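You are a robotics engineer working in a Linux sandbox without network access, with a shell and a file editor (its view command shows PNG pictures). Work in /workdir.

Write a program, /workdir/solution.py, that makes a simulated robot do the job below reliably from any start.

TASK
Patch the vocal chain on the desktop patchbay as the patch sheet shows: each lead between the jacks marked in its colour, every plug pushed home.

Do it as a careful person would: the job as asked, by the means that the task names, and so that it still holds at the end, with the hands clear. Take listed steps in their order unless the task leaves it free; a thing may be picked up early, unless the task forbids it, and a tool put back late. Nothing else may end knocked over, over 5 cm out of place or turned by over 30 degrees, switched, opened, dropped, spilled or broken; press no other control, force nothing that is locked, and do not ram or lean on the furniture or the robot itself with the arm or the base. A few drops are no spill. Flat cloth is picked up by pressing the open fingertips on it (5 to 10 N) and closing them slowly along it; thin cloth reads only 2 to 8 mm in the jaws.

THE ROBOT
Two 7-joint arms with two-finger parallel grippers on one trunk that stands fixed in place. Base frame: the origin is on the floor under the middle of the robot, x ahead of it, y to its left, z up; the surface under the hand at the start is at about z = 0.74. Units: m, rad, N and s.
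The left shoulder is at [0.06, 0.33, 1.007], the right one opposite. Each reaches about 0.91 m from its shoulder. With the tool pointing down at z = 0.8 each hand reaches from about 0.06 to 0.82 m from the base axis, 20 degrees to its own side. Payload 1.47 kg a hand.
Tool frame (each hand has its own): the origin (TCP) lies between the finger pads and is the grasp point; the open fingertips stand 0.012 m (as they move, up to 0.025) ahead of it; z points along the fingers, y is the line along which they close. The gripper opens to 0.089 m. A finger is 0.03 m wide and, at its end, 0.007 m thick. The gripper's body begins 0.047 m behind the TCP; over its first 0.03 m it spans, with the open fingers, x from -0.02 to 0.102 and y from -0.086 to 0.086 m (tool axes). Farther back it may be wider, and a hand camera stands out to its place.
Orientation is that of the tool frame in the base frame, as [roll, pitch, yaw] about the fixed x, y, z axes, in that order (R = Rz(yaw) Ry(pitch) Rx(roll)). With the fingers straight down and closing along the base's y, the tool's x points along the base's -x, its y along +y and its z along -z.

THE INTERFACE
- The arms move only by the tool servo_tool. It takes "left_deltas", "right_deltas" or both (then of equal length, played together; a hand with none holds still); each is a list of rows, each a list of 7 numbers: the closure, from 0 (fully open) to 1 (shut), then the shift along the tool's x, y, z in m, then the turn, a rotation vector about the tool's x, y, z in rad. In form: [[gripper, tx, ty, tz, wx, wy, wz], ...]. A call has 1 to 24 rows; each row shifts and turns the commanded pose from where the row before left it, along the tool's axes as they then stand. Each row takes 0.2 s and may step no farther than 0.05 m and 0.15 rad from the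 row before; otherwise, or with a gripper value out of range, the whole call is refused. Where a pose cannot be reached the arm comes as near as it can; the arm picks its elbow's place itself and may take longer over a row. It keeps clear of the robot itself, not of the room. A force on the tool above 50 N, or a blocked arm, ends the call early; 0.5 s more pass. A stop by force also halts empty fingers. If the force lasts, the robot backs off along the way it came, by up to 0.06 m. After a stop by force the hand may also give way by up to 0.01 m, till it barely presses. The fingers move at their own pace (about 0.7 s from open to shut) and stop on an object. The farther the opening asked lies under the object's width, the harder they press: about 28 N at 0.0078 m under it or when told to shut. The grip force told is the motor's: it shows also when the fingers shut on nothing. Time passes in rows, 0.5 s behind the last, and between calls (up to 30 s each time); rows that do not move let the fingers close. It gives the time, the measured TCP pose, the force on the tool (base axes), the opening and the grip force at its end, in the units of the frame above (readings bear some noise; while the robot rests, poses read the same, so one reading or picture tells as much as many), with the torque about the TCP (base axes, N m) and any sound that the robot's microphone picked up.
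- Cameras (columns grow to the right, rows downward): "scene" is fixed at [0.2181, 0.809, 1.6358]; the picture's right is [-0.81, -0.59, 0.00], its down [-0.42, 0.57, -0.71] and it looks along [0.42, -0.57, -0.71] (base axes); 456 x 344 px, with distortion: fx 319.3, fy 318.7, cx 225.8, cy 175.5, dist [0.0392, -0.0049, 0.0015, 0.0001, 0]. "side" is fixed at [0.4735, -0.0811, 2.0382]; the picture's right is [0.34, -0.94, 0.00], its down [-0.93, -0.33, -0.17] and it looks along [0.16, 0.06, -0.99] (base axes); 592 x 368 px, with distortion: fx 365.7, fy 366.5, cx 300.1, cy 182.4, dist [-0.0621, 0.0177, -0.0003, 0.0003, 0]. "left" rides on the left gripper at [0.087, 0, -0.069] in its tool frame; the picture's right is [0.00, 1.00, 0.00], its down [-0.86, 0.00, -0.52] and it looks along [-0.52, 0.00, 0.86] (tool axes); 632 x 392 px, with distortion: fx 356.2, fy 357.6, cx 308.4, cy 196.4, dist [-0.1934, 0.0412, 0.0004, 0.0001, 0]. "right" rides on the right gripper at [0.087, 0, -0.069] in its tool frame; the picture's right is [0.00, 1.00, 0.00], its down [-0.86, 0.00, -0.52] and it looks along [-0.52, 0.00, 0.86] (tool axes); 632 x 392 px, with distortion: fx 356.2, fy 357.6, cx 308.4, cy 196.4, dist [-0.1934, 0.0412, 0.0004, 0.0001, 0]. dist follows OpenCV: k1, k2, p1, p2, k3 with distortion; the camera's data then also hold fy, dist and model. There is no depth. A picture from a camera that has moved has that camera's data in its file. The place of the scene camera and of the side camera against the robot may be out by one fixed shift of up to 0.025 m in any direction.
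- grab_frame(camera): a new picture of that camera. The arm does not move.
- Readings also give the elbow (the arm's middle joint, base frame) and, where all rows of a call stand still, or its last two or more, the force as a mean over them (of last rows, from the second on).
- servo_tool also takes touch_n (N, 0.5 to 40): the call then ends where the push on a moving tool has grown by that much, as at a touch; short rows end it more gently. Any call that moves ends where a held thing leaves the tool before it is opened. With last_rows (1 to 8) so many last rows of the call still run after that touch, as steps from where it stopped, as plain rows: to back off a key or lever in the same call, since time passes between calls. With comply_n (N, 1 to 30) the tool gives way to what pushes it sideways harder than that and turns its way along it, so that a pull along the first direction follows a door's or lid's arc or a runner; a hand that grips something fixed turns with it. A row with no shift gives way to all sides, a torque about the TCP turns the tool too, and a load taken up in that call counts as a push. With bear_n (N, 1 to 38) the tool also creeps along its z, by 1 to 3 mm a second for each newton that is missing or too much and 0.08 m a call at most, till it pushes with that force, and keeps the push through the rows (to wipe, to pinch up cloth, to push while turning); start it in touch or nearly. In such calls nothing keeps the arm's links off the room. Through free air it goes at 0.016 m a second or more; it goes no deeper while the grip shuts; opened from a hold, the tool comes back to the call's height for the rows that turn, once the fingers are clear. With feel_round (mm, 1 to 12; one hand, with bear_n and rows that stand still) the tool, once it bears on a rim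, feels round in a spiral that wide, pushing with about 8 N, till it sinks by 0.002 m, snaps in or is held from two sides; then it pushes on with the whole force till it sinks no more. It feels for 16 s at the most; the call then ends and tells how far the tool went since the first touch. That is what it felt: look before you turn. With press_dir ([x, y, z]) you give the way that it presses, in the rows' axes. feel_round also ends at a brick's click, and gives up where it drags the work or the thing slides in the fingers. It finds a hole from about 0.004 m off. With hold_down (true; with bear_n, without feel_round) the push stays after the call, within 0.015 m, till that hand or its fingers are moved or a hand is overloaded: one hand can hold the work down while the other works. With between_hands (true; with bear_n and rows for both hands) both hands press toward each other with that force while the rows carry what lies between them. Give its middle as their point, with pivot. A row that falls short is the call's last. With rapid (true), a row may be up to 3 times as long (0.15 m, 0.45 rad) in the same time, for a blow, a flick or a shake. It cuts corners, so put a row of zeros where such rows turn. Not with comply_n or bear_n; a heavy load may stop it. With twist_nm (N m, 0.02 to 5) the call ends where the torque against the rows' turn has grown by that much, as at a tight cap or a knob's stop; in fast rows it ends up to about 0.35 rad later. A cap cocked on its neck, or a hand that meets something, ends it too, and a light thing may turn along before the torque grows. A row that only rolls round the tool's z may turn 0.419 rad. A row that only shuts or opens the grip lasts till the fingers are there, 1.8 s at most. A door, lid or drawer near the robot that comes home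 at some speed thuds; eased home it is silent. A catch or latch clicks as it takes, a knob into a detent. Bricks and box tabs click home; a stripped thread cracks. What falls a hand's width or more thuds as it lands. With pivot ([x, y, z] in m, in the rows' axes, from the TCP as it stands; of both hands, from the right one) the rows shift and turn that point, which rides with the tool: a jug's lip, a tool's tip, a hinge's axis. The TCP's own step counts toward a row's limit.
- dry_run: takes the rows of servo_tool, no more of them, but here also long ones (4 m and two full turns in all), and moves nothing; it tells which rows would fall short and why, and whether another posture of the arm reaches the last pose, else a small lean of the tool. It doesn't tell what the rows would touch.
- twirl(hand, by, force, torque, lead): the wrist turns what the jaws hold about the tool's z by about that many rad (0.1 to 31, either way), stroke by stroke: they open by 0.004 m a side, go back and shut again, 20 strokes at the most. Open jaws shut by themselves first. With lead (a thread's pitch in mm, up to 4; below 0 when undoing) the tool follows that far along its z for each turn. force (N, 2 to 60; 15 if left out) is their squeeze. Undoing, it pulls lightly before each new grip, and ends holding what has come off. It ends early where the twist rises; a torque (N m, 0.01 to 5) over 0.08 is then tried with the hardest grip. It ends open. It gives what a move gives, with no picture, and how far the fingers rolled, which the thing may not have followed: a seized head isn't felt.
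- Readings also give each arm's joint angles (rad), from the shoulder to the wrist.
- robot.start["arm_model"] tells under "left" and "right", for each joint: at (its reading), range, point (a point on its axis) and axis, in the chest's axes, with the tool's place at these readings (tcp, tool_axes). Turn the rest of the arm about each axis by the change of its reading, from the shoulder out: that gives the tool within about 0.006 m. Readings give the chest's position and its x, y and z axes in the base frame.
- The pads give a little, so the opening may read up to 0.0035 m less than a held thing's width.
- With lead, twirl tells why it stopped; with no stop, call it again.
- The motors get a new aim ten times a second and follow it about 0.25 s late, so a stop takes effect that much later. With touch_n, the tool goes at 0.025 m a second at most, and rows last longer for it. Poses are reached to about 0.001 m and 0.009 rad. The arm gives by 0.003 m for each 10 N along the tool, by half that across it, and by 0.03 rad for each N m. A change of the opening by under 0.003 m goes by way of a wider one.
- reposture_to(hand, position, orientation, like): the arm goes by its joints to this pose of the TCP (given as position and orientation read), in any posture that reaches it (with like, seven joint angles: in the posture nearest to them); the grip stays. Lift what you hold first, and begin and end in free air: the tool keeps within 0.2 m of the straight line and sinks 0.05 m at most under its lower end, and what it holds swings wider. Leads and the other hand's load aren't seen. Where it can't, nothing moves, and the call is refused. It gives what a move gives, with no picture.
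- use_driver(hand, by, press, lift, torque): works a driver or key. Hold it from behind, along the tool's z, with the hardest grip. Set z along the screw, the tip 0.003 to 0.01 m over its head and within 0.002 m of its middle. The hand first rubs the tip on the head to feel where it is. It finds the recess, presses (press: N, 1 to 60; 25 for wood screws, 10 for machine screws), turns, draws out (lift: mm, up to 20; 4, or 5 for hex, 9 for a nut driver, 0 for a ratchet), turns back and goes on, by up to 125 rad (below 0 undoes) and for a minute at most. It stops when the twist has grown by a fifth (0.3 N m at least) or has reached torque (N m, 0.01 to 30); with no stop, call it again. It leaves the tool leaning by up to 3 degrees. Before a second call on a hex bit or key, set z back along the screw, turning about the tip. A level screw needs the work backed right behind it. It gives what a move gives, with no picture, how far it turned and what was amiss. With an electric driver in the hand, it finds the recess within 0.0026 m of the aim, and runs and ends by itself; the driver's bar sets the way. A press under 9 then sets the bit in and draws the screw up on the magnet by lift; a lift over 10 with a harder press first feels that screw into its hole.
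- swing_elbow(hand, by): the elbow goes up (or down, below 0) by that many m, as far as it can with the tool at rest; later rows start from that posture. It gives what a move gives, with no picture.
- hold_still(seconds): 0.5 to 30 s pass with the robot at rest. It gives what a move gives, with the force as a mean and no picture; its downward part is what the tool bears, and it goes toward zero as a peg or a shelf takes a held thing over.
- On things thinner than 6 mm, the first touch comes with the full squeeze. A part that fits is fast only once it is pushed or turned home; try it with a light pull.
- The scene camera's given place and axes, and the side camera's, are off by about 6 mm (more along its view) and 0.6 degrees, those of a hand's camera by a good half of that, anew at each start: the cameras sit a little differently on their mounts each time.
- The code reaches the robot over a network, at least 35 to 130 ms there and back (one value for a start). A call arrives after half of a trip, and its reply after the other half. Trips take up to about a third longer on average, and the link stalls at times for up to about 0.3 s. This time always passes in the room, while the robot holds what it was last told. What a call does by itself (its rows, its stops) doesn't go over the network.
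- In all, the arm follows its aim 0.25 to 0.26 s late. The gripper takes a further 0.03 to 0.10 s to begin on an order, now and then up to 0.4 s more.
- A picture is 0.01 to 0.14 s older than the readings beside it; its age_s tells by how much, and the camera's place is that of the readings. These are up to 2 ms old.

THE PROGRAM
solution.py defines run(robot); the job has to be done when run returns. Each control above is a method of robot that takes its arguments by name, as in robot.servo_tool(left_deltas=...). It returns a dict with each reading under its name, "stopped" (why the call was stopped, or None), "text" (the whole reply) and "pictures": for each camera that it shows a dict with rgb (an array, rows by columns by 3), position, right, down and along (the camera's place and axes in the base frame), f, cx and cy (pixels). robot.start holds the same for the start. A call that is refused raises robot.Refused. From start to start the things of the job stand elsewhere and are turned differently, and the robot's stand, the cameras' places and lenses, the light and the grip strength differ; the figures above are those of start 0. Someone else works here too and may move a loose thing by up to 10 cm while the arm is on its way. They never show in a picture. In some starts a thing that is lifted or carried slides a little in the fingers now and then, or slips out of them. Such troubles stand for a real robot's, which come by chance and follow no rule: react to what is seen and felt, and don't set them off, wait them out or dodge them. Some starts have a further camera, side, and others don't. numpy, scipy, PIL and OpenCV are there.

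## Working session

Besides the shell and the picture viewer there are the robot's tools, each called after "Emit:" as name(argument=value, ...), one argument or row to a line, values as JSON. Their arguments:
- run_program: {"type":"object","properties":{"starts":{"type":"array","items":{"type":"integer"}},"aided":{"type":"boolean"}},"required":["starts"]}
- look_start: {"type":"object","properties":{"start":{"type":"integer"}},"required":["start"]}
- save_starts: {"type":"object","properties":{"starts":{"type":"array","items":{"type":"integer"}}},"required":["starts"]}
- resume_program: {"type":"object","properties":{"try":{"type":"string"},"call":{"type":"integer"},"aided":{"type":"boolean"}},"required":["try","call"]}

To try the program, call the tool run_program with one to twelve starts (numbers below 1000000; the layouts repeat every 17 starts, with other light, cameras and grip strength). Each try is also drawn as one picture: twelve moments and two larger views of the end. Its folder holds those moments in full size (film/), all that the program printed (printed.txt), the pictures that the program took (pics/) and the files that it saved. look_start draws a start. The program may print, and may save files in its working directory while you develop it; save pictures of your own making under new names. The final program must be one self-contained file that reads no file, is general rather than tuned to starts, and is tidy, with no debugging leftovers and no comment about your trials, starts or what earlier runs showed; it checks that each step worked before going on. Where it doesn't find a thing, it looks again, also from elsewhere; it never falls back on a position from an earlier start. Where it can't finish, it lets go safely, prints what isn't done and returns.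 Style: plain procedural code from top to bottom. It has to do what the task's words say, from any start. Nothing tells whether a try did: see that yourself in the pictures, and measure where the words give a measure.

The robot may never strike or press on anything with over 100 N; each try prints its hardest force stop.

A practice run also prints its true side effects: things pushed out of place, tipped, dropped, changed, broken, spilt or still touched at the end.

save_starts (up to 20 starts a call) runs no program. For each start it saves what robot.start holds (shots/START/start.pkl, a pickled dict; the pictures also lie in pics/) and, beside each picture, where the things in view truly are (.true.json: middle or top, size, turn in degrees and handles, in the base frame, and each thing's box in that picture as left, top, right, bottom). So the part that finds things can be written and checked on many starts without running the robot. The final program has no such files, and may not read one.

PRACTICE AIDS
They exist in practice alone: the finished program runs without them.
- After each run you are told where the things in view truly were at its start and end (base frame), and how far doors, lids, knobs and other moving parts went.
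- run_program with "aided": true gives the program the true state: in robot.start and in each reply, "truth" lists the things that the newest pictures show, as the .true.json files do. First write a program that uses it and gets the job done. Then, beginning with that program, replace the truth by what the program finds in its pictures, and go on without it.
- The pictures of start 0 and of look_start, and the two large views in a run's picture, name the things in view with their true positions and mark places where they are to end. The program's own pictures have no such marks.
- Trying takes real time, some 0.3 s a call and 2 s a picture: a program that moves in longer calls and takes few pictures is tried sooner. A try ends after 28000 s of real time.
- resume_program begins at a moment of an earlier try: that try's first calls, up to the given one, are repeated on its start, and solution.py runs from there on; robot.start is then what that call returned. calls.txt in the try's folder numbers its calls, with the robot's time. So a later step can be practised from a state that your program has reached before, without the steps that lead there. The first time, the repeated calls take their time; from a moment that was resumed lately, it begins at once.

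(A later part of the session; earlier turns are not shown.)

View /workdir/tmp/g.png

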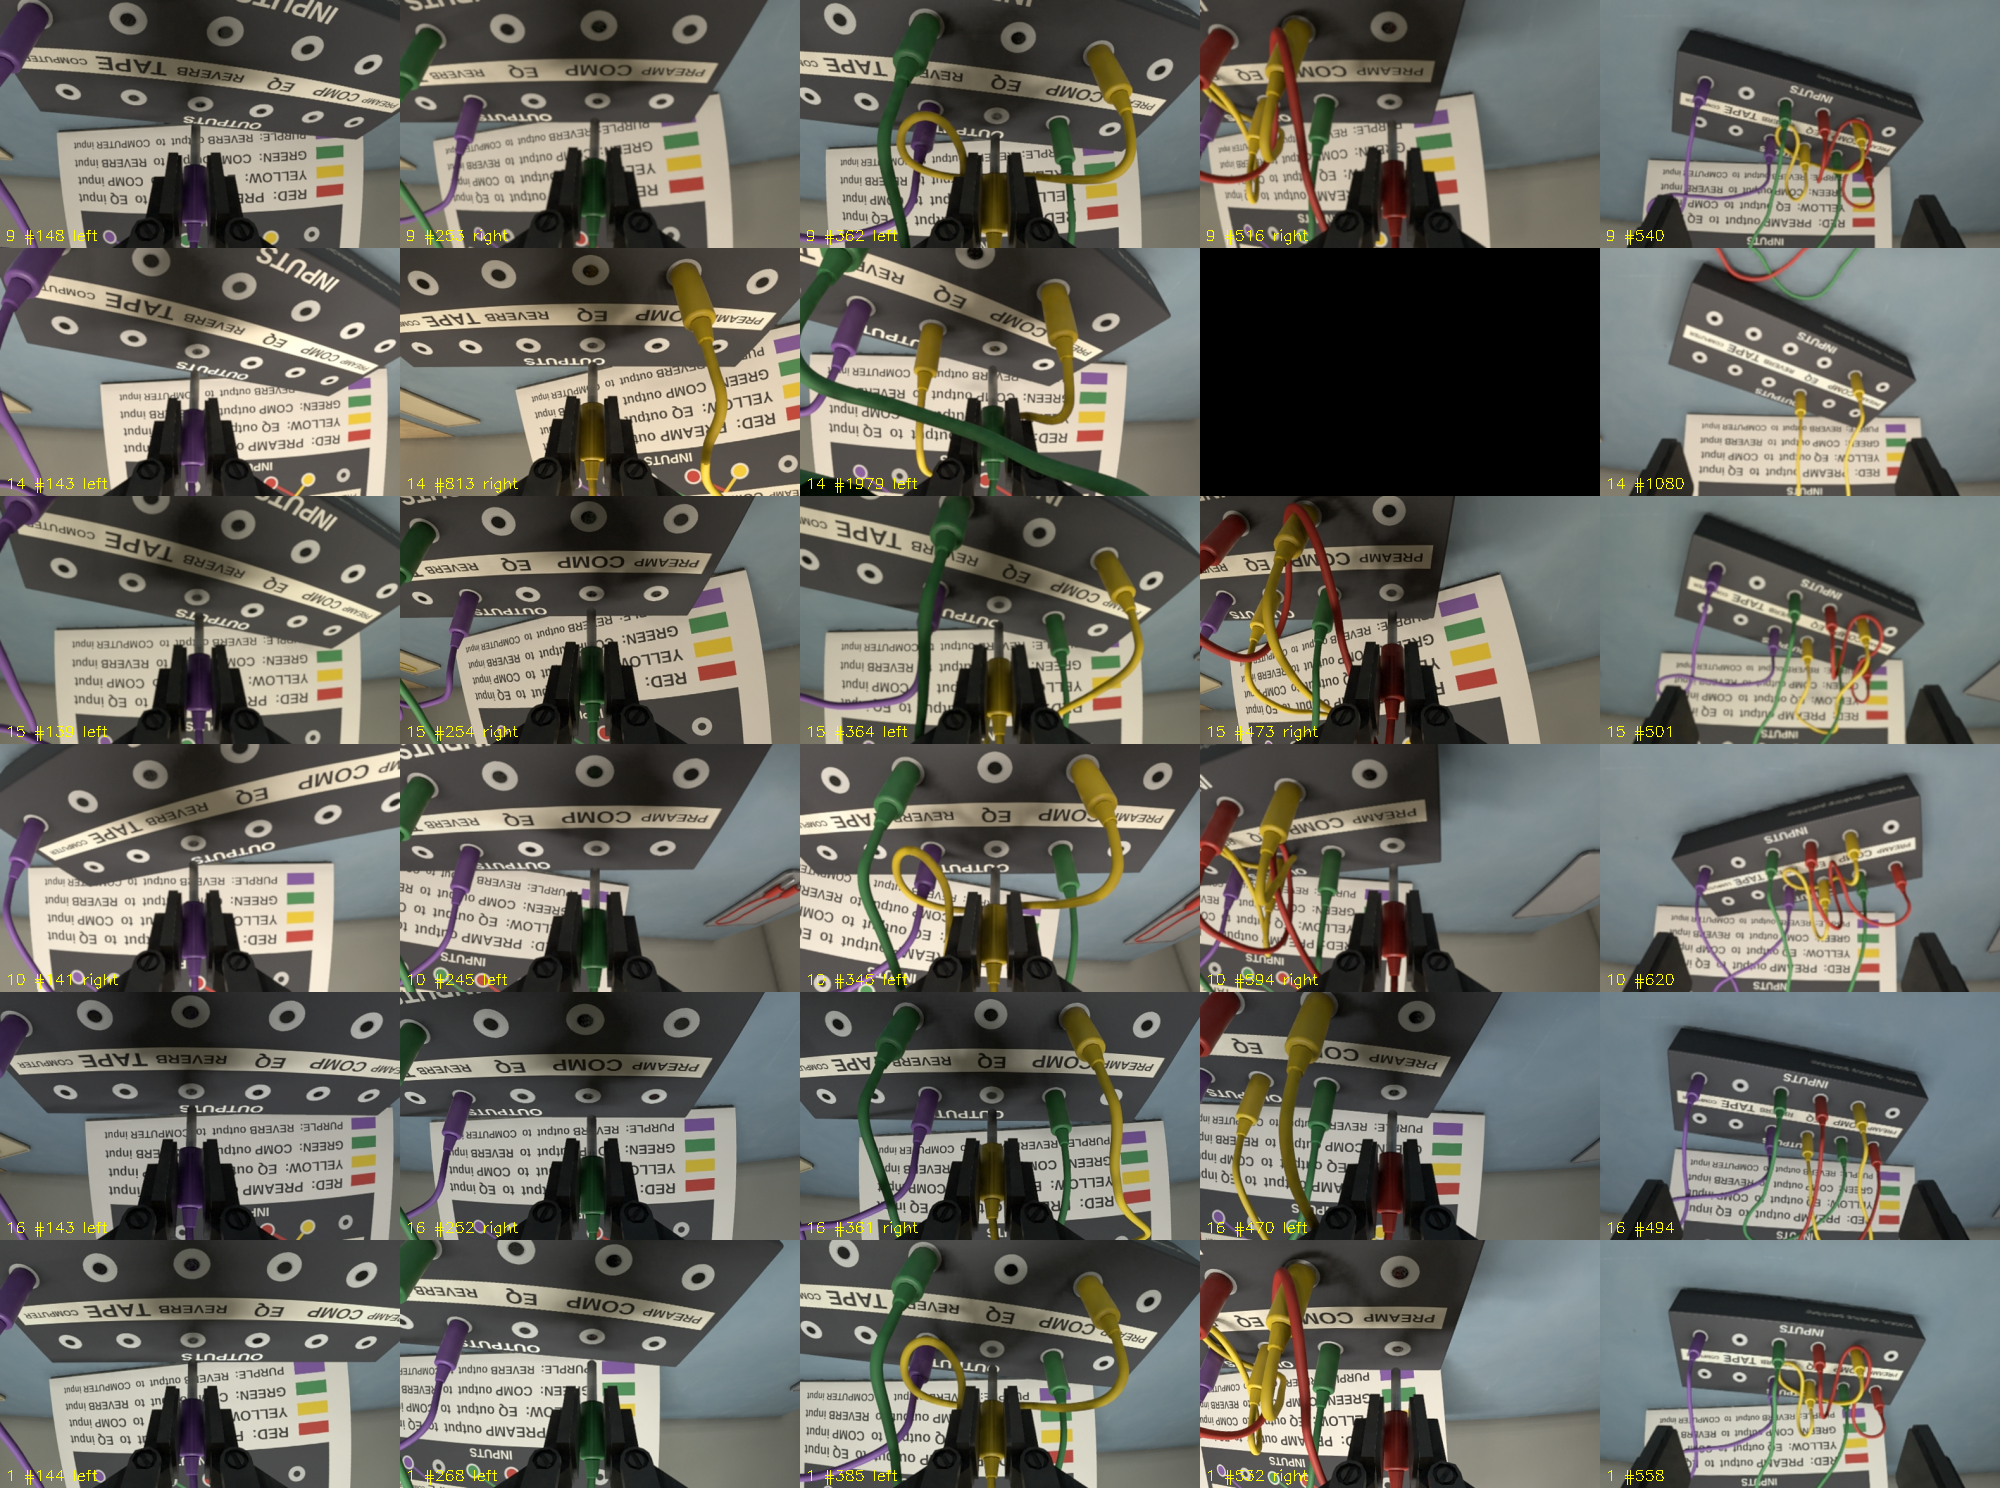

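```bash
cd /workdir; ls; ls runs; wc -l src/*; cat src/10_head.py; cat src/50_arm.py
```

```text
__pycache__
dev
mk.sh
pics
runs
shots
solution.py
src
start0
tmp
002_start3
003_start3
004_start3
005_start3
006_start3
007_start0
007_start10
007_start13
007_start14
007_start16
007_start5
007_start7
007_start9
008_start3
009_start3
010_start3
011_start3
012_start3
013_start0
013_start14
013_start3
013_start9
014_start3
015_start3
016_start1
016_start10
016_start14
016_start15
016_start16
016_start9
  148 src/10_head.py
   97 src/20_bay.py
   50 src/30_sheet.py
  226 src/40_plug.py
  207 src/50_arm.py
  148 src/60_survey.py
  420 src/70_handle.py
 1296 total
"""Patch the leads into the desktop patchbay as its patch sheet shows."""
from itertools import combinations, permutations, product

import cv2
import numpy as np
from scipy.optimize import least_squares
from scipy.spatial.transform import Rotation

rad = np.radians
UP = np.array([0.0, 0.0, 1.0])
HANDS = ('left', 'right')
SIDE = {'left': 1, 'right': -1}
OTHER = {'left': 'right', 'right': 'left'}

# The hand, in tool axes.
CAMERA_AT = np.array([0.087, 0.0, -0.069])
CAMERA_AXES = np.array([[0.0, -0.8562, -0.5166], [1.0, 0.0, 0.0], [0.0, -0.5166, 0.8562]])
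HEEL = np.array([-0.015, 0.0, 0.025])     # corner of the fingertips that a leaning hand rests on
FULL_OPENING, NARROW, CAGE, COLLAR = 0.089, 0.025, 0.018, 0.009
LEAN = rad(60)
TRAVEL_HEIGHT, HANGING = 0.97, 1.2

# The desk and the patchbay.
TABLE, DESK_EDGE = 0.74, 0.25
BAY_HALF = np.array([0.15, 0.0625])
BAY_HEIGHT = 0.054
RING = 0.009
JACKS = {(row, col): np.array([(col - 3.5) * 0.046, across])
         for row, across in (('output', 0.031), ('input', -0.031)) for col in range(1, 7)}

# The sheet draws the panel enlarged; the paper's edges are measured from the middle of that diagram.
DIAGRAM_SCALE = 1.2
PAPER_HALF, PAPER_TOP, PAPER_BOTTOM = 0.21, 0.113, -0.19
HUES = {'red': 0, 'orange': 27, 'yellow': 52, 'green': 135, 'blue': 215, 'purple': 268}

# A plug is told by the middle of its barrel and its axis, which points to the tip.
BARREL, BARREL_HALF = 0.007, 0.016
PIN, TIP = 0.0032, 0.046
HOME = 0.0163                             # height of the barrel's middle over the panel when it is pushed home
USUAL_HOLD = np.array([-0.0075, 0.0, 0.0235]), np.array([0.47, 0.0, 0.883])    # a held plug, in tool axes
EDGE_BLEED = 0.7                          # pixels by which a colour's edge shows inside the true outline

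S = {}                                    # all that has been read and found so far


# ---------------------------------------------------------------- geometry

def unit(v):
    return np.asarray(v, float) / np.linalg.norm(v)


def wrap(angle):
    return (angle + np.pi) % (2 * np.pi) - np.pi


def heading(angle):
    return np.array([np.cos(angle), np.sin(angle), 0.0])


def bearing(v):
    return np.arctan2(v[1], v[0])


def turn(vector):
    return Rotation.from_rotvec(vector).as_matrix()


def orient(yaw, tilt):
    """Tool axes with the camera side toward yaw; tilt swings the fingers from straight down toward yaw."""
    z = np.sin(tilt) * heading(yaw) - np.cos(tilt) * UP
    y = np.cross(heading(yaw), UP)
    return np.column_stack([np.cross(y, z), y, z])


def on_bay(place, bay=None):
    """Base coordinates of places [along, across] on the panel; a bay is [x, y, z, yaw]."""
    bay = S['bay'] if bay is None else bay
    place = np.asarray(place)
    return bay[:3] + place[..., :1] * heading(bay[3]) + place[..., 1:2] * heading(bay[3] + np.pi / 2)


def in_bay(points):
    """Base points as [along, across, above] the middle of the panel."""
    yaw = S['bay'][3]
    return (points - S['bay'][:3]) @ np.column_stack([heading(yaw), heading(yaw + np.pi / 2), UP])


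# ---------------------------------------------------------------- cameras

def as_view(hand, picture):
    u, _, vt = np.linalg.svd(np.column_stack([picture['right'], picture['down'], picture['along']]))
    axes, position = u @ vt, np.array(picture['position'], float)
    tool_axes = axes @ CAMERA_AXES.T
    rgb = np.asarray(picture['rgb'], np.float32)
    return {'hand': hand, 'rgb': rgb, 'soft': cv2.GaussianBlur(rgb, (0, 0), 0.7),
            'grey': np.log(rgb.mean(2) + 8), 'position': position, 'axes': axes,
            'tool': (position - tool_axes @ CAMERA_AT, tool_axes), 'dist': np.array(picture['dist'], float),
            'f': np.array([picture['f'], picture['fy']]), 'c': np.array([picture['cx'], picture['cy']])}


def camera_pose(view, mount=None):
    """Place and axes of the camera, corrected for how it sits on its mount."""
    mount = S['mount'][view['hand']] if mount is None else mount
    return view['position'] + view['axes'] @ mount[:3], view['axes'] @ turn(mount[3:])


def project(view, points, mount=None):
    position, axes = camera_pose(view, mount)
    local = (points - position) @ axes
    depth = np.maximum(local[..., 2], 1e-3)
    x, y = np.clip(local[..., 0] / depth, -2, 2), np.clip(local[..., 1] / depth, -2, 2)
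    k1, k2, p1, p2, k3 = view['dist']
    r2 = x * x + y * y
    gain = 1 + r2 * (k1 + r2 * (k2 + r2 * k3))
    bent = np.stack([x * gain + 2 * p1 * x * y + p2 * (r2 + 2 * x * x),
                     y * gain + 2 * p2 * x * y + p1 * (r2 + 2 * y * y)], -1)
    return bent * view['f'] + view['c']


def straighten(view, pixels):
    """Pixels as rays of unit depth in the camera's axes."""
    matrix = np.array([[view['f'][0], 0, view['c'][0]], [0, view['f'][1], view['c'][1]], [0, 0, 1]])
    flat = cv2.undistortPointsIter(np.asarray(pixels, float).reshape(-1, 1, 2), matrix, view['dist'], None, None,
                                   (cv2.TERM_CRITERIA_COUNT, 30, 0)).reshape(-1, 2)
    return np.column_stack([flat, np.ones(len(flat))])


def sample(image, pixels, outside=0.0):
    pixels = np.asarray(pixels, np.float32)
    return cv2.remap(image, pixels[..., 0], pixels[..., 1], cv2.INTER_LINEAR, borderValue=(outside,) * 3)


def in_picture(view, pixels, margin=2):
    return np.all((pixels >= margin) & (pixels <= np.array(view['grey'].shape[::-1]) - 1 - margin), axis=-1)


def plane_grid(centre, half, step, z):
    """Level grid of points; rows run along x, columns along y."""
    x, y = np.meshgrid(np.arange(-half[0], half[0], step), np.arange(-half[1], half[1], step), indexing='ij')
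    return np.stack([x + centre[0], y + centre[1], np.full_like(x, z)], -1)


def peak_offset(values, index):
    """Where between the samples each row's peak lies."""
    rows = np.arange(len(values))
    index = np.clip(index, 1, values.shape[1] - 2)
    a, b, c = values[rows, index - 1], values[rows, index], values[rows, index + 1]
    return index + np.clip(0.5 * (a - c) / np.minimum(a - 2 * b + c, -1e-9), -1, 1)


# ---------------------------------------------------------------- the arms

def call(control, **arguments):
    """Use one of the robot's controls; returns why it was stopped, or None."""
    S['reading'] = getattr(S['robot'], control)(**arguments)
    return S['reading']['stopped']


def pose(hand):
    reading = S['reading']
    return np.array(reading[hand + '_position']), Rotation.from_euler('xyz', reading[hand + '_orientation']).as_matrix()


def jaw_width(hand):
    return S['reading'][hand + '_grip_width']


def azimuth(hand, position):
    return np.arctan2(position[1] - 0.33 * SIDE[hand], position[0] - 0.06)


def unwound(hand, position, yaw):
    """The yaw as the wrist can have it: it cannot turn the camera past its own shoulder."""
    return azimuth(hand, position) + wrap(yaw - azimuth(hand, position))


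def yaw_and_tilt(hand):
    position, axes = pose(hand)
    yaw = np.arctan2(axes[0, 1], -axes[1, 1])
    near = azimuth(hand, position) + SIDE[hand] * S['reading'][hand + '_joint angles'][6]
    return near + wrap(yaw - near), np.arctan2(axes[:, 2] @ heading(yaw), -axes[2, 2])


def arm_at(hand, joints):
    """Tool place and axes at these joint angles, with a point on each joint's axis and these axes."""
    model = S['model'][hand]
    frame, origin, points, axes = np.eye(3), S['chest'], [], []
    for axis, point, change in zip(model['axis'], np.array(model['point']), joints - np.array(model['at'])):
        points.append(origin + frame @ point)
        axes.append(frame @ unit(axis))
        frame = frame @ turn(unit(axis) * change)
        origin = points[-1] - frame @ point
    return origin + frame @ model['tcp'], frame @ np.array(model['tool_axes']).T, np.array(points), np.array(axes)


def posture(hand, position, yaw, tilt):
    """Joint angles, with the elbow up, that reach a pose with some room to spare; None if there are none."""
    low, high = np.array(S['model'][hand]['range']).T + [[0.12], [-0.12]]
    facing = azimuth(hand, position)
    joints = np.array([-SIDE[hand] * facing, -0.4, 0, 1.8, 0, 1.4, SIDE[hand] * wrap(yaw - facing)])
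    for step in range(40):
        place, frame, points, axes = arm_at(hand, joints)
        error = np.r_[position - place, 0.3 * Rotation.from_matrix(orient(yaw, tilt) @ frame.T).as_rotvec()]
        if step > 8 and np.linalg.norm(error) < 0.0005:
            return joints
        jacobian = np.vstack([np.cross(axes, place - points).T, 0.3 * axes.T])
        inverse = jacobian.T @ np.linalg.inv(jacobian @ jacobian.T + 3e-4 * np.eye(6))
        change = inverse @ error - (0.3 * joints[2] * (np.eye(7) - inverse @ jacobian)[2] if step < 15 else 0)
        joints = np.clip(joints + change * min(1, 0.4 / np.abs(change).max()), low, high)
    return None


def wrist_turn(hand, position, yaw):
    return abs(wrap(yaw - azimuth(hand, position)))


def reachable(hand, position, yaw, tilt):
    farther = position + 0.02 * heading(azimuth(hand, position))
    return wrist_turn(hand, position, yaw) < rad(165) and posture(hand, farther, yaw, tilt) is not None


def clearance(position, yaw, tilt, own_jack=None):
    """Gap between the hand at this pose and the patchbay, the plugs in its other jacks and the sheet."""
    jaw, axes = NARROW / 2, orient(yaw, tilt)
    pairs = [(0.009, jaw + 0.003, 0.019, 0.006), (-0.009, jaw + 0.003, 0.019, 0.006), (0.007, jaw + 0.006, 0.003, 0.009),
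             (-0.007, jaw + 0.006, 0.003, 0.009), (0, jaw + 0.012, -0.022, 0.016), (0, jaw + 0.036, -0.05, 0.016),
             (0, 0.025, -0.072, 0.03), (0, 0.018, -0.125, 0.038)]
    balls = np.array([(x, k * y, z, r) for x, y, z, r in pairs for k in (-1, 1)] + [
        (0, 0, -0.18, 0.045), (0, 0, -0.25, 0.06), (-0.047, 0, -0.103, 0.024), (0.091, 0, -0.085, 0.022)])
    points = position + balls[:, :3] @ axes.T
    local = in_bay(points)
    gaps = [np.linalg.norm(np.maximum(np.c_[np.abs(local[:, :2]) - BAY_HALF, local[:, 2]], 0), axis=1)]
    for jack in S['filled'].keys() - {own_jack}:
        gaps.append(np.linalg.norm(np.c_[local[:, :2] - JACKS[jack], np.maximum(local[:, 2] - 0.05, 0)], axis=1) - BARREL)
    if 'sheet' in S:
        x, y, z = ((points - S['sheet']['centre']) @ S['sheet']['frame']).T
        gaps.append(np.linalg.norm(np.maximum([np.abs(x) - PAPER_HALF, y - PAPER_TOP, z], 0), axis=0))
    return np.min(np.min(gaps, axis=0) - balls[:, 3])


def follow(hand, path, **options):
    """Servo the tool through a list of (position, axes); returns why it was stopped, or None."""
    closure = 1 - S['opening'][hand] / FULL_OPENING
    while path:
        (position, axes), rows = pose(hand), []
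        while path and len(rows) < 24:
            shift, spin = path[0][0] - position, Rotation.from_matrix(axes.T @ path[0][1]).as_rotvec()
            share = 1 / max(1, np.linalg.norm(shift) / 0.049, np.linalg.norm(spin) / 0.148)
            rows.append([float(v) for v in (closure, *(axes.T @ shift * share), *(spin * share))])
            position, axes = position + shift * share, axes @ turn(spin * share)
            if share == 1:
                path = path[1:]
        stopped = call('servo_tool', **{hand + '_deltas': rows}, **options)
        if stopped:
            return stopped
    return None


def line(start, end, step):
    """Even steps between two poses that are given as (position, yaw, tilt)."""
    (p0, yaw0, tilt0), (p1, yaw1, tilt1) = start, end
    count = int(max(np.linalg.norm(p1 - p0) / step, np.hypot(yaw1 - yaw0, tilt1 - tilt0) / 0.12)) + 1
    return [(p0 + (p1 - p0) * k, orient(yaw0 + (yaw1 - yaw0) * k, tilt0 + (tilt1 - tilt0) * k))
            for k in np.arange(1, count + 1) / count]


def glide(hand, *poses, step=0.04):
    """Move through poses (position, yaw, tilt) in free air, and make sure of the arrival."""
    last, path = (pose(hand)[0], *yaw_and_tilt(hand)), []
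    for position, yaw, tilt in poses:
        path += line(last, (position, unwound(hand, position, yaw), tilt), step)
        last = (position, unwound(hand, position, yaw), tilt)
    stopped = follow(hand, path)
    if not stopped and np.linalg.norm(pose(hand)[0] - last[0]) > 0.005:
        stopped = follow(hand, line((pose(hand)[0], *yaw_and_tilt(hand)), last, step))
    if stopped:
        raise RuntimeError(f'the {hand} hand was stopped: {stopped}')
    if np.linalg.norm(pose(hand)[0] - last[0]) > 0.02:
        raise RuntimeError(f'the {hand} hand fell short of its aim')


def settle(hand, position, yaw, tilt):
    """Move to a near pose, to within a fraction of a millimetre if the arm can."""
    for _ in range(3):
        glide(hand, (position, yaw, tilt), step=0.02)
        if np.linalg.norm(pose(hand)[0] - position) < 0.0007:
            break


def feel(hand, position, axes, force, step=0.002):
    """Move straight to a position until the push has grown by this force; returns whether it did."""
    start = pose(hand)[0]
    count = int(np.linalg.norm(position - start) / step) + 1
    stopped = follow(hand, [(start + (position - start) * (k + 1) / count, axes) for k in range(count)], touch_n=force)
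    return stopped is not None


def bear(hand, force, **options):
    """Press straight down with shut fingers."""
    call('servo_tool', **{hand + '_deltas': [[1, 0, 0, 0, 0, 0, 0]] * 6}, bear_n=force,
         press_dir=(-UP @ pose(hand)[1]).tolist(), **options)


def set_jaws(hand, opening):
    S['opening'][hand] = opening
    call('servo_tool', **{hand + '_deltas': [[1 - opening / FULL_OPENING, 0, 0, 0, 0, 0, 0]]})


def rise(hand, height):
    position, _ = pose(hand)
    if position[2] < height - 0.01:
        follow(hand, line((position, *yaw_and_tilt(hand)), (np.r_[position[:2], height], *yaw_and_tilt(hand)), 0.04))


def travel(hand, position, yaw, tilt):
    """Take an empty hand above everything to a pose, and its arm into the usual posture."""
    high = np.r_[position[:2], max(position[2], TRAVEL_HEIGHT)]
    rise(hand, TRAVEL_HEIGHT)
    joints = posture(hand, high, yaw, tilt)
    try:
        if joints is not None and np.abs(joints - S['reading'][hand + '_joint angles']).max() > 0.9:
            angles = Rotation.from_matrix(orient(yaw, tilt)).as_euler('xyz')
            call('reposture_to', hand=hand, position=high.tolist(), orientation=angles.tolist(), like=joints.tolist())
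    except S['robot'].Refused:
        pass
    glide(hand, (high, yaw, tilt), (position, yaw, tilt))


def park(hand):
    position = np.array([0.42, 0.55 * SIDE[hand], 1.08])
    if np.linalg.norm(pose(hand)[0] - position) > 0.03:
        travel(hand, position, rad(-30) * SIDE[hand], 0.0)


def picture(hand):
    return as_view(hand, S['robot'].grab_frame(camera=hand)['pictures'][hand])


def viewpoint(target, yaw, tilt, distance):
    """The tool's pose at which the camera looks at a target from this distance."""
    return target - orient(yaw, tilt) @ (CAMERA_AT + distance * CAMERA_AXES[:, 2]), yaw, tilt


def look(hand, target, yaw, tilt, distance):
    """A picture of the target, taken at rest and with the fingers wide; None if the arm cannot get there."""
    goal = viewpoint(np.asarray(target, float), yaw, tilt, distance)
    if not reachable(hand, *goal):
        return None
    if SIDE[hand] * goal[0][1] < 0.35:
        park(OTHER[hand])
    rise(hand, TRAVEL_HEIGHT)
    S['opening'][hand] = FULL_OPENING
    travel(hand, *goal)
    call('hold_still', seconds=0.5)
    return picture(hand)
```

```bash
cd /workdir; cat src/70_handle.py
```

```text
# ---------------------------------------------------------------- picking plugs up

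def leaning_at(centre, yaw, tilt=LEAN):
    """The hand's pose as it rolls back along a plug that lies on the table, its heel next to the barrel."""
    heel = np.r_[centre[:2], TABLE + 0.0012] - (0.003 + (BARREL - 0.0012) * (LEAN - tilt)) * heading(yaw)
    return heel - orient(yaw, tilt) @ HEEL, yaw, tilt


def over_plug(centre, yaw, height=0.0):
    """The upright hand's pose with its fingertips round a plug's barrel, or this much above that."""
    return np.r_[leaning_at(centre, yaw, 0.0)[0][:2], centre[2] + HEEL[2] - 0.0052 + height], yaw, 0.0


def can_pick(hand, centre, yaw):
    return (clearance(*over_plug(centre, yaw, 0.003)) > 0.003
            and all(reachable(hand, *over_plug(centre, yaw, height)) for height in (0, 0.1)))


def can_lean(hand, centre, yaw):
    poses = [leaning_at(centre, yaw, tilt) for tilt in (0, LEAN / 2, LEAN)]
    return (centre[0] + min(0, TIP * np.cos(yaw)) > DESK_EDGE + 0.04
            and all(clearance(*goal) > 0.02 for goal in poses) and all(reachable(hand, *goal) for goal in poses))


def straddle(hand, name, centre, axis, backward):
    """Lower the fingers round a loose plug, with the camera over its tip or, if backward, over its cable.

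    Returns the plug's centre and the hand's yaw."""
    def aim(height):
        return over_plug(centre, bearing(axis) + np.pi * backward, height)

    park(OTHER[hand])
    rise(hand, TRAVEL_HEIGHT)
    S['opening'][hand] = NARROW
    travel(hand, *aim(0.1))
    height = 0.1
    for _ in range(6):
        plugs = [plug for plug in loose_plugs(picture(hand), name) if np.linalg.norm(plug[0] - centre) < 0.03]
        if not plugs:
            raise RuntimeError(f'the {name} plug is not where it was seen')
        seen = min(plugs, key=lambda plug: np.linalg.norm(plug[0] - centre))
        steady = np.linalg.norm((seen[0] - centre)[:2]) < 0.006 and abs(wrap(bearing(seen[1]) - bearing(axis))) < 0.15
        centre, axis = seen
        S['last seen'][name] = centre
        if not can_pick(hand, centre, aim(0)[1]):
            raise RuntimeError(f'the {hand} hand cannot get at the {name} plug')
        if steady and height < 0.1:
            break
        height = 0.05 if steady else height
        glide(hand, aim(height))
    settle(hand, *aim(0.016))
    position, yaw, _ = aim(0)
    if feel(hand, position, orient(yaw, 0), 4):
        if pose(hand)[0][2] > position[2] + 0.004:
            raise RuntimeError(f'the fingers met something above the {name} plug')
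        glide(hand, (pose(hand)[0] + 0.001 * UP, yaw, 0))
    return centre, yaw


def grip(hand, name, tilt):
    """Shut the fingers on a barrel; tilt is the hand's at which the plug will lie level."""
    set_jaws(hand, 0.0)
    if not 0.0105 < jaw_width(hand) < 0.0165:
        set_jaws(hand, NARROW)
        raise RuntimeError(f'the fingers did not close on the barrel of the {name} plug')
    S['holding'][hand] = name, tilt


def release(hand, opening):
    S['holding'].pop(hand, None)
    set_jaws(hand, opening)


def set_down(hand, centre, yaw, step=0.02):
    """Take the held plug straight to a place on the table, and lower it there."""
    name, tilt = S['holding'][hand]
    position, _, _ = leaning_at(centre, yaw, tilt)
    glide(hand, (position + 0.015 * UP, yaw, tilt), step=step)
    if feel(hand, position, orient(yaw, tilt), 4):
        glide(hand, (pose(hand)[0] + 0.0005 * UP, yaw, tilt))
    S['last seen'][name] = centre


def lane(y):
    """The point at this y of the free strip of table in front of the patchbay."""
    front = on_bay([(-BAY_HALF[0], -BAY_HALF[1]), (BAY_HALF[0], -BAY_HALF[1])])[:, 0]
    return np.array([np.clip(front.min() - 0.09, DESK_EDGE + 0.06, 0.41), y, TABLE + BARREL])


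def pick_any(name, plugs):
    """Grip whichever of these plugs a hand can get at; returns the hand, and whether it holds the plug backward."""
    for backward, (centre, axis) in product((True, False), sorted(plugs, key=lambda plug: abs(plug[0][1]))):
        for hand in sorted(HANDS, key=lambda h: -SIDE[h] * centre[1]):
            if can_pick(hand, centre, bearing(axis) + np.pi * backward):
                straddle(hand, name, centre, axis, backward)
                grip(hand, name, 0.0)
                return hand, backward
    raise RuntimeError(f'no hand can get at the {name} lead' if plugs else f'the {name} lead was not found')


def lay_out(name, plugs, jack):
    """Lift a whole lead by one plug, out of its jack if need be, and lay it straight in front of the bay."""
    seated = [other for other, colour in S['filled'].items() if colour == name]
    hand, backward = (unplug(seated[0]), False) if seated else pick_any(name, plugs)
    side, position, (yaw, tilt) = SIDE[hand], pose(hand)[0], yaw_and_tilt(hand)
    end = lane(-side * np.clip(0.27 - side * on_bay(JACKS[jack])[1], 0.1, 0.24))
    end_yaw, end_tilt = -side * np.pi / 2 + np.pi * backward, S['holding'][hand][1]
    inward = np.array([0.06, 0.33 * side, position[2]]) - position
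    drawn_in = position + unit(inward) * max(0, np.linalg.norm(inward) - 0.44)
    S['laid out'].discard(name)
    glide(hand, (position + 0.12 * UP, yaw, tilt), (np.r_[drawn_in[:2], HANGING + 0.06 * len(seated)], yaw, 0),
          (np.array([end[0], end[1] + 0.34 * side, HANGING]), end_yaw, end_tilt), step=0.025)
    call('hold_still', seconds=1.0)
    set_down(hand, end, end_yaw)
    release(hand, NARROW + 0.01)
    S['laid out'].add(name)


def plan_take(name, jack, centre, axis):
    """How to lean over a plug: the hand, whether it picks it backward, and where it first moves it (or None).

    A plug that is picked backward is only moved, to be taken afresh."""
    options = []
    leaners = [hand for hand in HANDS if jack_yaw(hand, jack, USUAL_HOLD) is not None]
    places = [place for place in plane_grid((0.4, centre[1]), (0.12, 0.24), 0.02, TABLE + BARREL).reshape(-1, 3)]
    for hand, backward, leaner in product(HANDS, (False, True), leaners):
        if (leaner != hand and not backward) or not can_pick(hand, centre, bearing(axis) + np.pi * backward):
            continue
        start = unwound(hand, centre, bearing(axis) + np.pi * backward)
        strain = max(0.0, wrist_turn(hand, centre, start) - rad(140)) + 0.6 * backward
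        if not backward and centre[2] < TABLE + 0.013 and abs(start + SIDE[hand] * np.pi / 2) < rad(50):
            options.append((strain, hand, False, leaner, None))
        for yaw, place in product(-SIDE[leaner] * rad(np.arange(60, 121, 15)), places):
            rear, spin = place - 0.08 * heading(yaw), abs(unwound(hand, place, yaw + np.pi * backward) - start)
            if spin < rad(135) and all(np.linalg.norm((rear - anchor)[:2]) < 0.2 for anchor in anchors(name)):
                swing = np.linalg.norm(rear - centre + 0.08 * heading(bearing(axis)))
                options.append((0.03 + strain + swing + 0.06 * spin, hand, backward, leaner, (place, yaw)))
    for _, hand, backward, leaner, elsewhere in sorted(options, key=lambda option: option[0]):
        place, yaw = elsewhere or (centre, bearing(axis))
        if can_lean(leaner, place, yaw) and can_pick(hand, place, yaw + np.pi * backward):
            return hand, backward, elsewhere
    return None


def move_plug(hand, name, centre, yaw, place, new_yaw):
    """Carry the plug that the fingers straddle to a place on the table, over the bay if that is in the way."""
    grip(hand, name, 0.0)
    crosses = np.any(np.all(np.abs(in_bay(np.linspace(centre, place, 12))[:, :2]) < BAY_HALF + 0.02, axis=1))
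    height = S['panel'] + 0.07 if crosses else centre[2] + 0.02
    glide(hand, over_plug(np.r_[centre[:2], height], yaw), over_plug(np.r_[place[:2], height], new_yaw), step=0.02)
    set_down(hand, place, new_yaw)


def firmly_held(held):
    """Whether the barrel is well between the fingers, and points far enough out of them."""
    centre, axis = held
    stands_out = (centre - HEEL * [-1, 1, 1]) @ axis + BARREL_HALF
    return -0.005 < stands_out < 0.012 and rad(5) < np.arctan2(axis[0], axis[2]) < rad(42)


def take(hand, name, centre, yaw):
    """Lean back and grip the straddled plug so that it points away from the hand; returns its pose in the tool."""
    release(hand, CAGE)
    glide(hand, *[leaning_at(centre, yaw, tilt) for tilt in np.linspace(0, LEAN, 11)[1:]])
    grip(hand, name, LEAN)
    held = plug_between_fingers(picture(hand), name)
    if held is None or not firmly_held(held):
        release(hand, NARROW)
        raise RuntimeError(f'the {name} plug sits badly in the fingers')
    return held


# ---------------------------------------------------------------- plugging in

def over_jack(jack, held, yaw, height, back=0.0):
    """The hand's pose at which the held plug is upright, its tip this high over a jack or back from it."""
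    tilt = -np.arctan2(held[1][0], held[1][2])
    tip = on_bay(JACKS[jack]) + height * UP + back * heading(yaw)
    return tip - orient(yaw, tilt) @ (held[0] + TIP * held[1]), yaw, tilt


def on_shoulder(jack, yaw, proud):
    """The hand's pose with the ends of its fingers on top of the barrel of a plug that stands this far proud."""
    tilt = rad(-10)
    return on_bay(JACKS[jack]) + (HOME + BARREL_HALF + proud) * UP - orient(yaw, tilt) @ [-0.003, 0, HEEL[2]], yaw, tilt


def tip_height(hand, held):
    origin, axes = pose(hand)
    return (origin + axes @ (held[0] + TIP * held[1]))[2] - S['panel']


def jack_yaw(hand, jack, held):
    """The hand's yaw at a jack: its camera to the front of the bay, as far as wrist and other plugs allow."""
    options = []
    for change in rad(np.arange(-60, 61, 10)):
        position, yaw, tilt = over_jack(jack, held, S['bay'][3] - np.pi / 2 + change, -0.02)
        own_way = SIDE[hand] * wrap(yaw - azimuth(hand, position)) < 0
        if own_way and wrist_turn(hand, position, yaw) < rad(155) and reachable(hand, position, yaw, tilt):
            options.append((min(clearance(position, yaw, tilt, jack), 0.006) - 0.003 * abs(change), yaw))
    return max(options)[1] if options else None


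def check_hold(hand, name, jack, held, at_jack):
    """Look at the bay and the held plug; returns the plug's pose in the tool, corrected if it has slid."""
    view = picture(hand)
    if not bay_in_place(view):
        raise RuntimeError('the patchbay has moved')
    ring = ring_centre(view, on_bay(JACKS[jack])) if at_jack else None
    if ring is not None:
        S['bay'][:2] += (ring - on_bay(JACKS[jack]))[:2]
    held = plug_after_sliding(view, name, held, not at_jack) or plug_after_sliding(view, name, held, False)
    if held is None or not firmly_held(held):
        raise RuntimeError(f'the {name} plug has slid in the fingers')
    return held


def enter(hand, name, jack, held, yaw):
    """Slide the held plug into its jack as far as it goes easily; returns its depth, or None if it missed."""
    def depth():
        now = plug_after_sliding(picture(hand), name, held, False)
        upright = now is not None and (pose(hand)[1] @ now[1])[2] < -np.cos(rad(8))
        return -tip_height(hand, now) if upright else 0.0

    settle(hand, *over_jack(jack, held, yaw, 0.004))
    position, _, tilt = over_jack(jack, held, yaw, -0.009)
    if feel(hand, position, orient(yaw, tilt), 5, step=0.001) and tip_height(hand, held) > -0.004:
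        bear(hand, 10, feel_round=4)
        if depth() < 0.003:
            return None
    feel(hand, pose(hand)[0] - (tip_height(hand, held) + 0.022) * UP, orient(yaw, tilt), 12)
    reached = depth()
    return reached if reached > 0.01 else None


def insert(hand, name, jack, held):
    """Carry the held plug to its jack, set it in and let go of it."""
    position, (yaw, tilt) = pose(hand)[0], yaw_and_tilt(hand)
    way = [(position + 0.07 * UP, yaw, tilt)]
    yaw = jack_yaw(hand, jack, held) or jack_yaw(hand, jack, USUAL_HOLD)
    for _ in range(3):
        glide(hand, *way, over_jack(jack, held, yaw, 0.06, JACKS[jack][1] + BAY_HALF[1] + 0.05), step=0.025)
        held = check_hold(hand, name, jack, held, False)
        glide(hand, over_jack(jack, held, yaw, 0.06), over_jack(jack, held, yaw, 0.015), step=0.02)
        held = check_hold(hand, name, jack, held, True)
        depth = enter(hand, name, jack, held, yaw)
        if depth:
            release(hand, NARROW)
            S['filled'][jack], S['proud'][jack] = name, TIP - HOME - depth
            S['last seen'][name] = lane(on_bay(JACKS[jack])[1])
            glide(hand, (pose(hand)[0] + 0.025 * UP, *yaw_and_tilt(hand)), on_shoulder(jack, yaw, S['proud'][jack] + 0.008))
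            return
        way = [over_jack(jack, held, yaw, 0.06)]
    raise RuntimeError(f'the {name} plug did not find its jack')


def press_home(hand, jack):
    """Press on top of a plug's barrel, with the fingers round the cone above it, until it is home."""
    name, (yaw, _) = S['filled'][jack], yaw_and_tilt(hand)
    settle(hand, *on_shoulder(jack, yaw, S['proud'][jack] + 0.006))
    set_jaws(hand, COLLAR)
    home, _, tilt = on_shoulder(jack, yaw, 0.0)
    feel(hand, home - 0.002 * UP, orient(yaw, tilt), 4, step=0.001)
    set_jaws(hand, 0.0)
    there = jaw_width(hand) > 0.006
    for force in (24, 32) if there else ():
        bear(hand, force, comply_n=2)
        proud = pose(hand)[0][2] - home[2]
        S['proud'][jack] = 0.0 if abs(proud) < 0.0015 and jaw_width(hand) < 0.011 else max(proud, 0.012)
        if not S['proud'][jack]:
            break
    set_jaws(hand, NARROW)
    if not there:
        del S['filled'][jack]
        raise RuntimeError(f'the {name} plug did not stay in its jack')


def way_out(position, yaw):
    """Poses that lead away from a plug in the bay, toward the front, where its cable is not."""
    return [(position + ahead * heading(yaw) + up * UP, yaw, rad(tilt))
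            for ahead, up, tilt in ((0.025, 0.025, -15), (0.08, 0.07, -25), (0.15, 0.11, -25))]


def approach(jack):
    """Put the fingers of a hand round the cone of the plug in a jack; returns that hand."""
    for hand in sorted(HANDS, key=lambda h: -SIDE[h] * on_bay(JACKS[jack])[1]):
        yaw = jack_yaw(hand, jack, USUAL_HOLD)
        if yaw is not None:
            goal = on_shoulder(jack, yaw, S['proud'][jack] + 0.008)
            way = way_out(goal[0], yaw)[::-1]
            park(OTHER[hand])
            rise(hand, TRAVEL_HEIGHT)
            S['opening'][hand] = NARROW
            travel(hand, *way[0])
            if not bay_in_place(picture(hand)):
                raise RuntimeError('the patchbay has moved')
            glide(hand, *way[1:], goal, step=0.015)
            return hand
    raise RuntimeError(f'no hand can get at {jack[0]} {jack[1]}')


def unplug(jack):
    """Pull the plug out of a jack; returns the hand that holds it."""
    hand = approach(jack)
    position, yaw, tilt = over_jack(jack, USUAL_HOLD, yaw_and_tilt(hand)[0], S['proud'][jack] + HOME - TIP)
    settle(hand, position, yaw, tilt)
    grip(hand, S['filled'][jack], LEAN)
    if feel(hand, position + 0.05 * UP, orient(yaw, tilt), 40) or jaw_width(hand) < 0.0105:
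        release(hand, NARROW)
        S['proud'][jack] = 0.012
        raise RuntimeError(f'the plug did not come out of {jack[0]} {jack[1]}')
    del S['filled'][jack]
    return hand


# ---------------------------------------------------------------- the job

def attempt(action, *arguments):
    """Run an action; returns whether it went through, and prints what stopped it if not."""
    try:
        action(*arguments)
        return True
    except (RuntimeError, S['robot'].Refused) as trouble:
        print(trouble)
        return False


def put_back(hand):
    """Lay the plug that a hand holds on the table in front of the bay."""
    position, (yaw, _), (_, tilt) = pose(hand)[0], yaw_and_tilt(hand), S['holding'][hand]
    if position[2] > TABLE + 0.035:
        place, yaw = lane(np.clip(position[1], -0.2, 0.2)), -SIDE[hand] * np.pi / 2 if tilt else yaw
        rise(hand, S['panel'] + 0.12)
        glide(hand, (np.r_[place[:2], pose(hand)[0][2]], yaw, tilt), step=0.025)
        set_down(hand, place, yaw)


def let_go():
    """Put down whatever is held, and lift both hands clear."""
    for hand in HANDS:
        if hand in S['holding'] and jaw_width(hand) > 0.003:
            attempt(put_back, hand)
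        if S['opening'][hand] < NARROW:
            release(hand, NARROW)
        rise(hand, TRAVEL_HEIGHT)


def is_home(jack):
    return jack in S['filled'] and not S['proud'][jack]


def advance(name, jack, afresh):
    """One step toward having a plug of this colour home in a jack; afresh, its lead is laid out anew."""
    if jack in S['filled']:
        hand = approach(jack)
    else:
        plugs, plan = search_plugs(name), None
        if plugs and name in S['laid out'] and not afresh:
            centre, axis = min(plugs, key=lambda plug: np.linalg.norm(plug[0] - S['last seen'][name]))
            plan = plan_take(name, jack, centre, axis)
        if plan is None:
            lay_out(name, plugs, jack)
            return
        hand, backward, elsewhere = plan
        centre, yaw = straddle(hand, name, centre, axis, backward)
        if elsewhere:
            move_plug(hand, name, centre, yaw, elsewhere[0], elsewhere[1] + np.pi * backward)
            centre, yaw = elsewhere
        if backward:
            release(hand, NARROW + 0.01)
            return
        insert(hand, name, jack, take(hand, name, centre, yaw))
    press_home(hand, jack)
    glide(hand, *way_out(pose(hand)[0], yaw_and_tilt(hand)[0]), step=0.02)


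def patch(name, jacks):
    """Work on one lead until both its plugs are home, or the tries are used up."""
    failures = 0
    for _ in range(14):
        waiting = [jack for jack in jacks if not is_home(jack)]
        if not waiting or failures > 7:
            return
        if not attempt(advance, name, waiting[0], failures in (4, 6)):
            failures += 1
            attempt(let_go)
            attempt(find_bay)


def best_order(plan):
    """The order of the leads in which the hand least often reaches over a plug to the row behind it."""
    def crowding(order):
        return sum(0.3 ** abs(plan[earlier][0][1] - plan[later][1][1]) for earlier, later in combinations(order, 2))

    return min(permutations(plan), key=crowding)


def run(robot):
    S.update(robot=robot, reading=robot.start, model=robot.start['arm_model'], chest=np.array(robot.start['chest position']),
             mount={hand: np.zeros(6) for hand in HANDS}, opening={hand: FULL_OPENING for hand in HANDS},
             panel=TABLE + BAY_HEIGHT, white={}, filled={}, proud={}, holding={})
    S['last seen'], S['laid out'] = {}, set()
    if attempt(survey) or attempt(survey):
        for _ in range(3):
            for name in best_order(S['plan']):
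                patch(name, S['plan'][name])
            if not attempt(inspect_plugs) and attempt(find_bay):
                attempt(inspect_plugs)
            undone = [(name, *jack) for name, jacks in S['plan'].items() for jack in jacks if not is_home(jack)]
            if not undone:
                break
        for name, row, column in undone:
            print(f'Not done: the {name} plug is not home in {row} {column}.')
    else:
        print('Not done: no lead is patched.')
    attempt(let_go)
    for hand in HANDS:
        attempt(park, hand)
```

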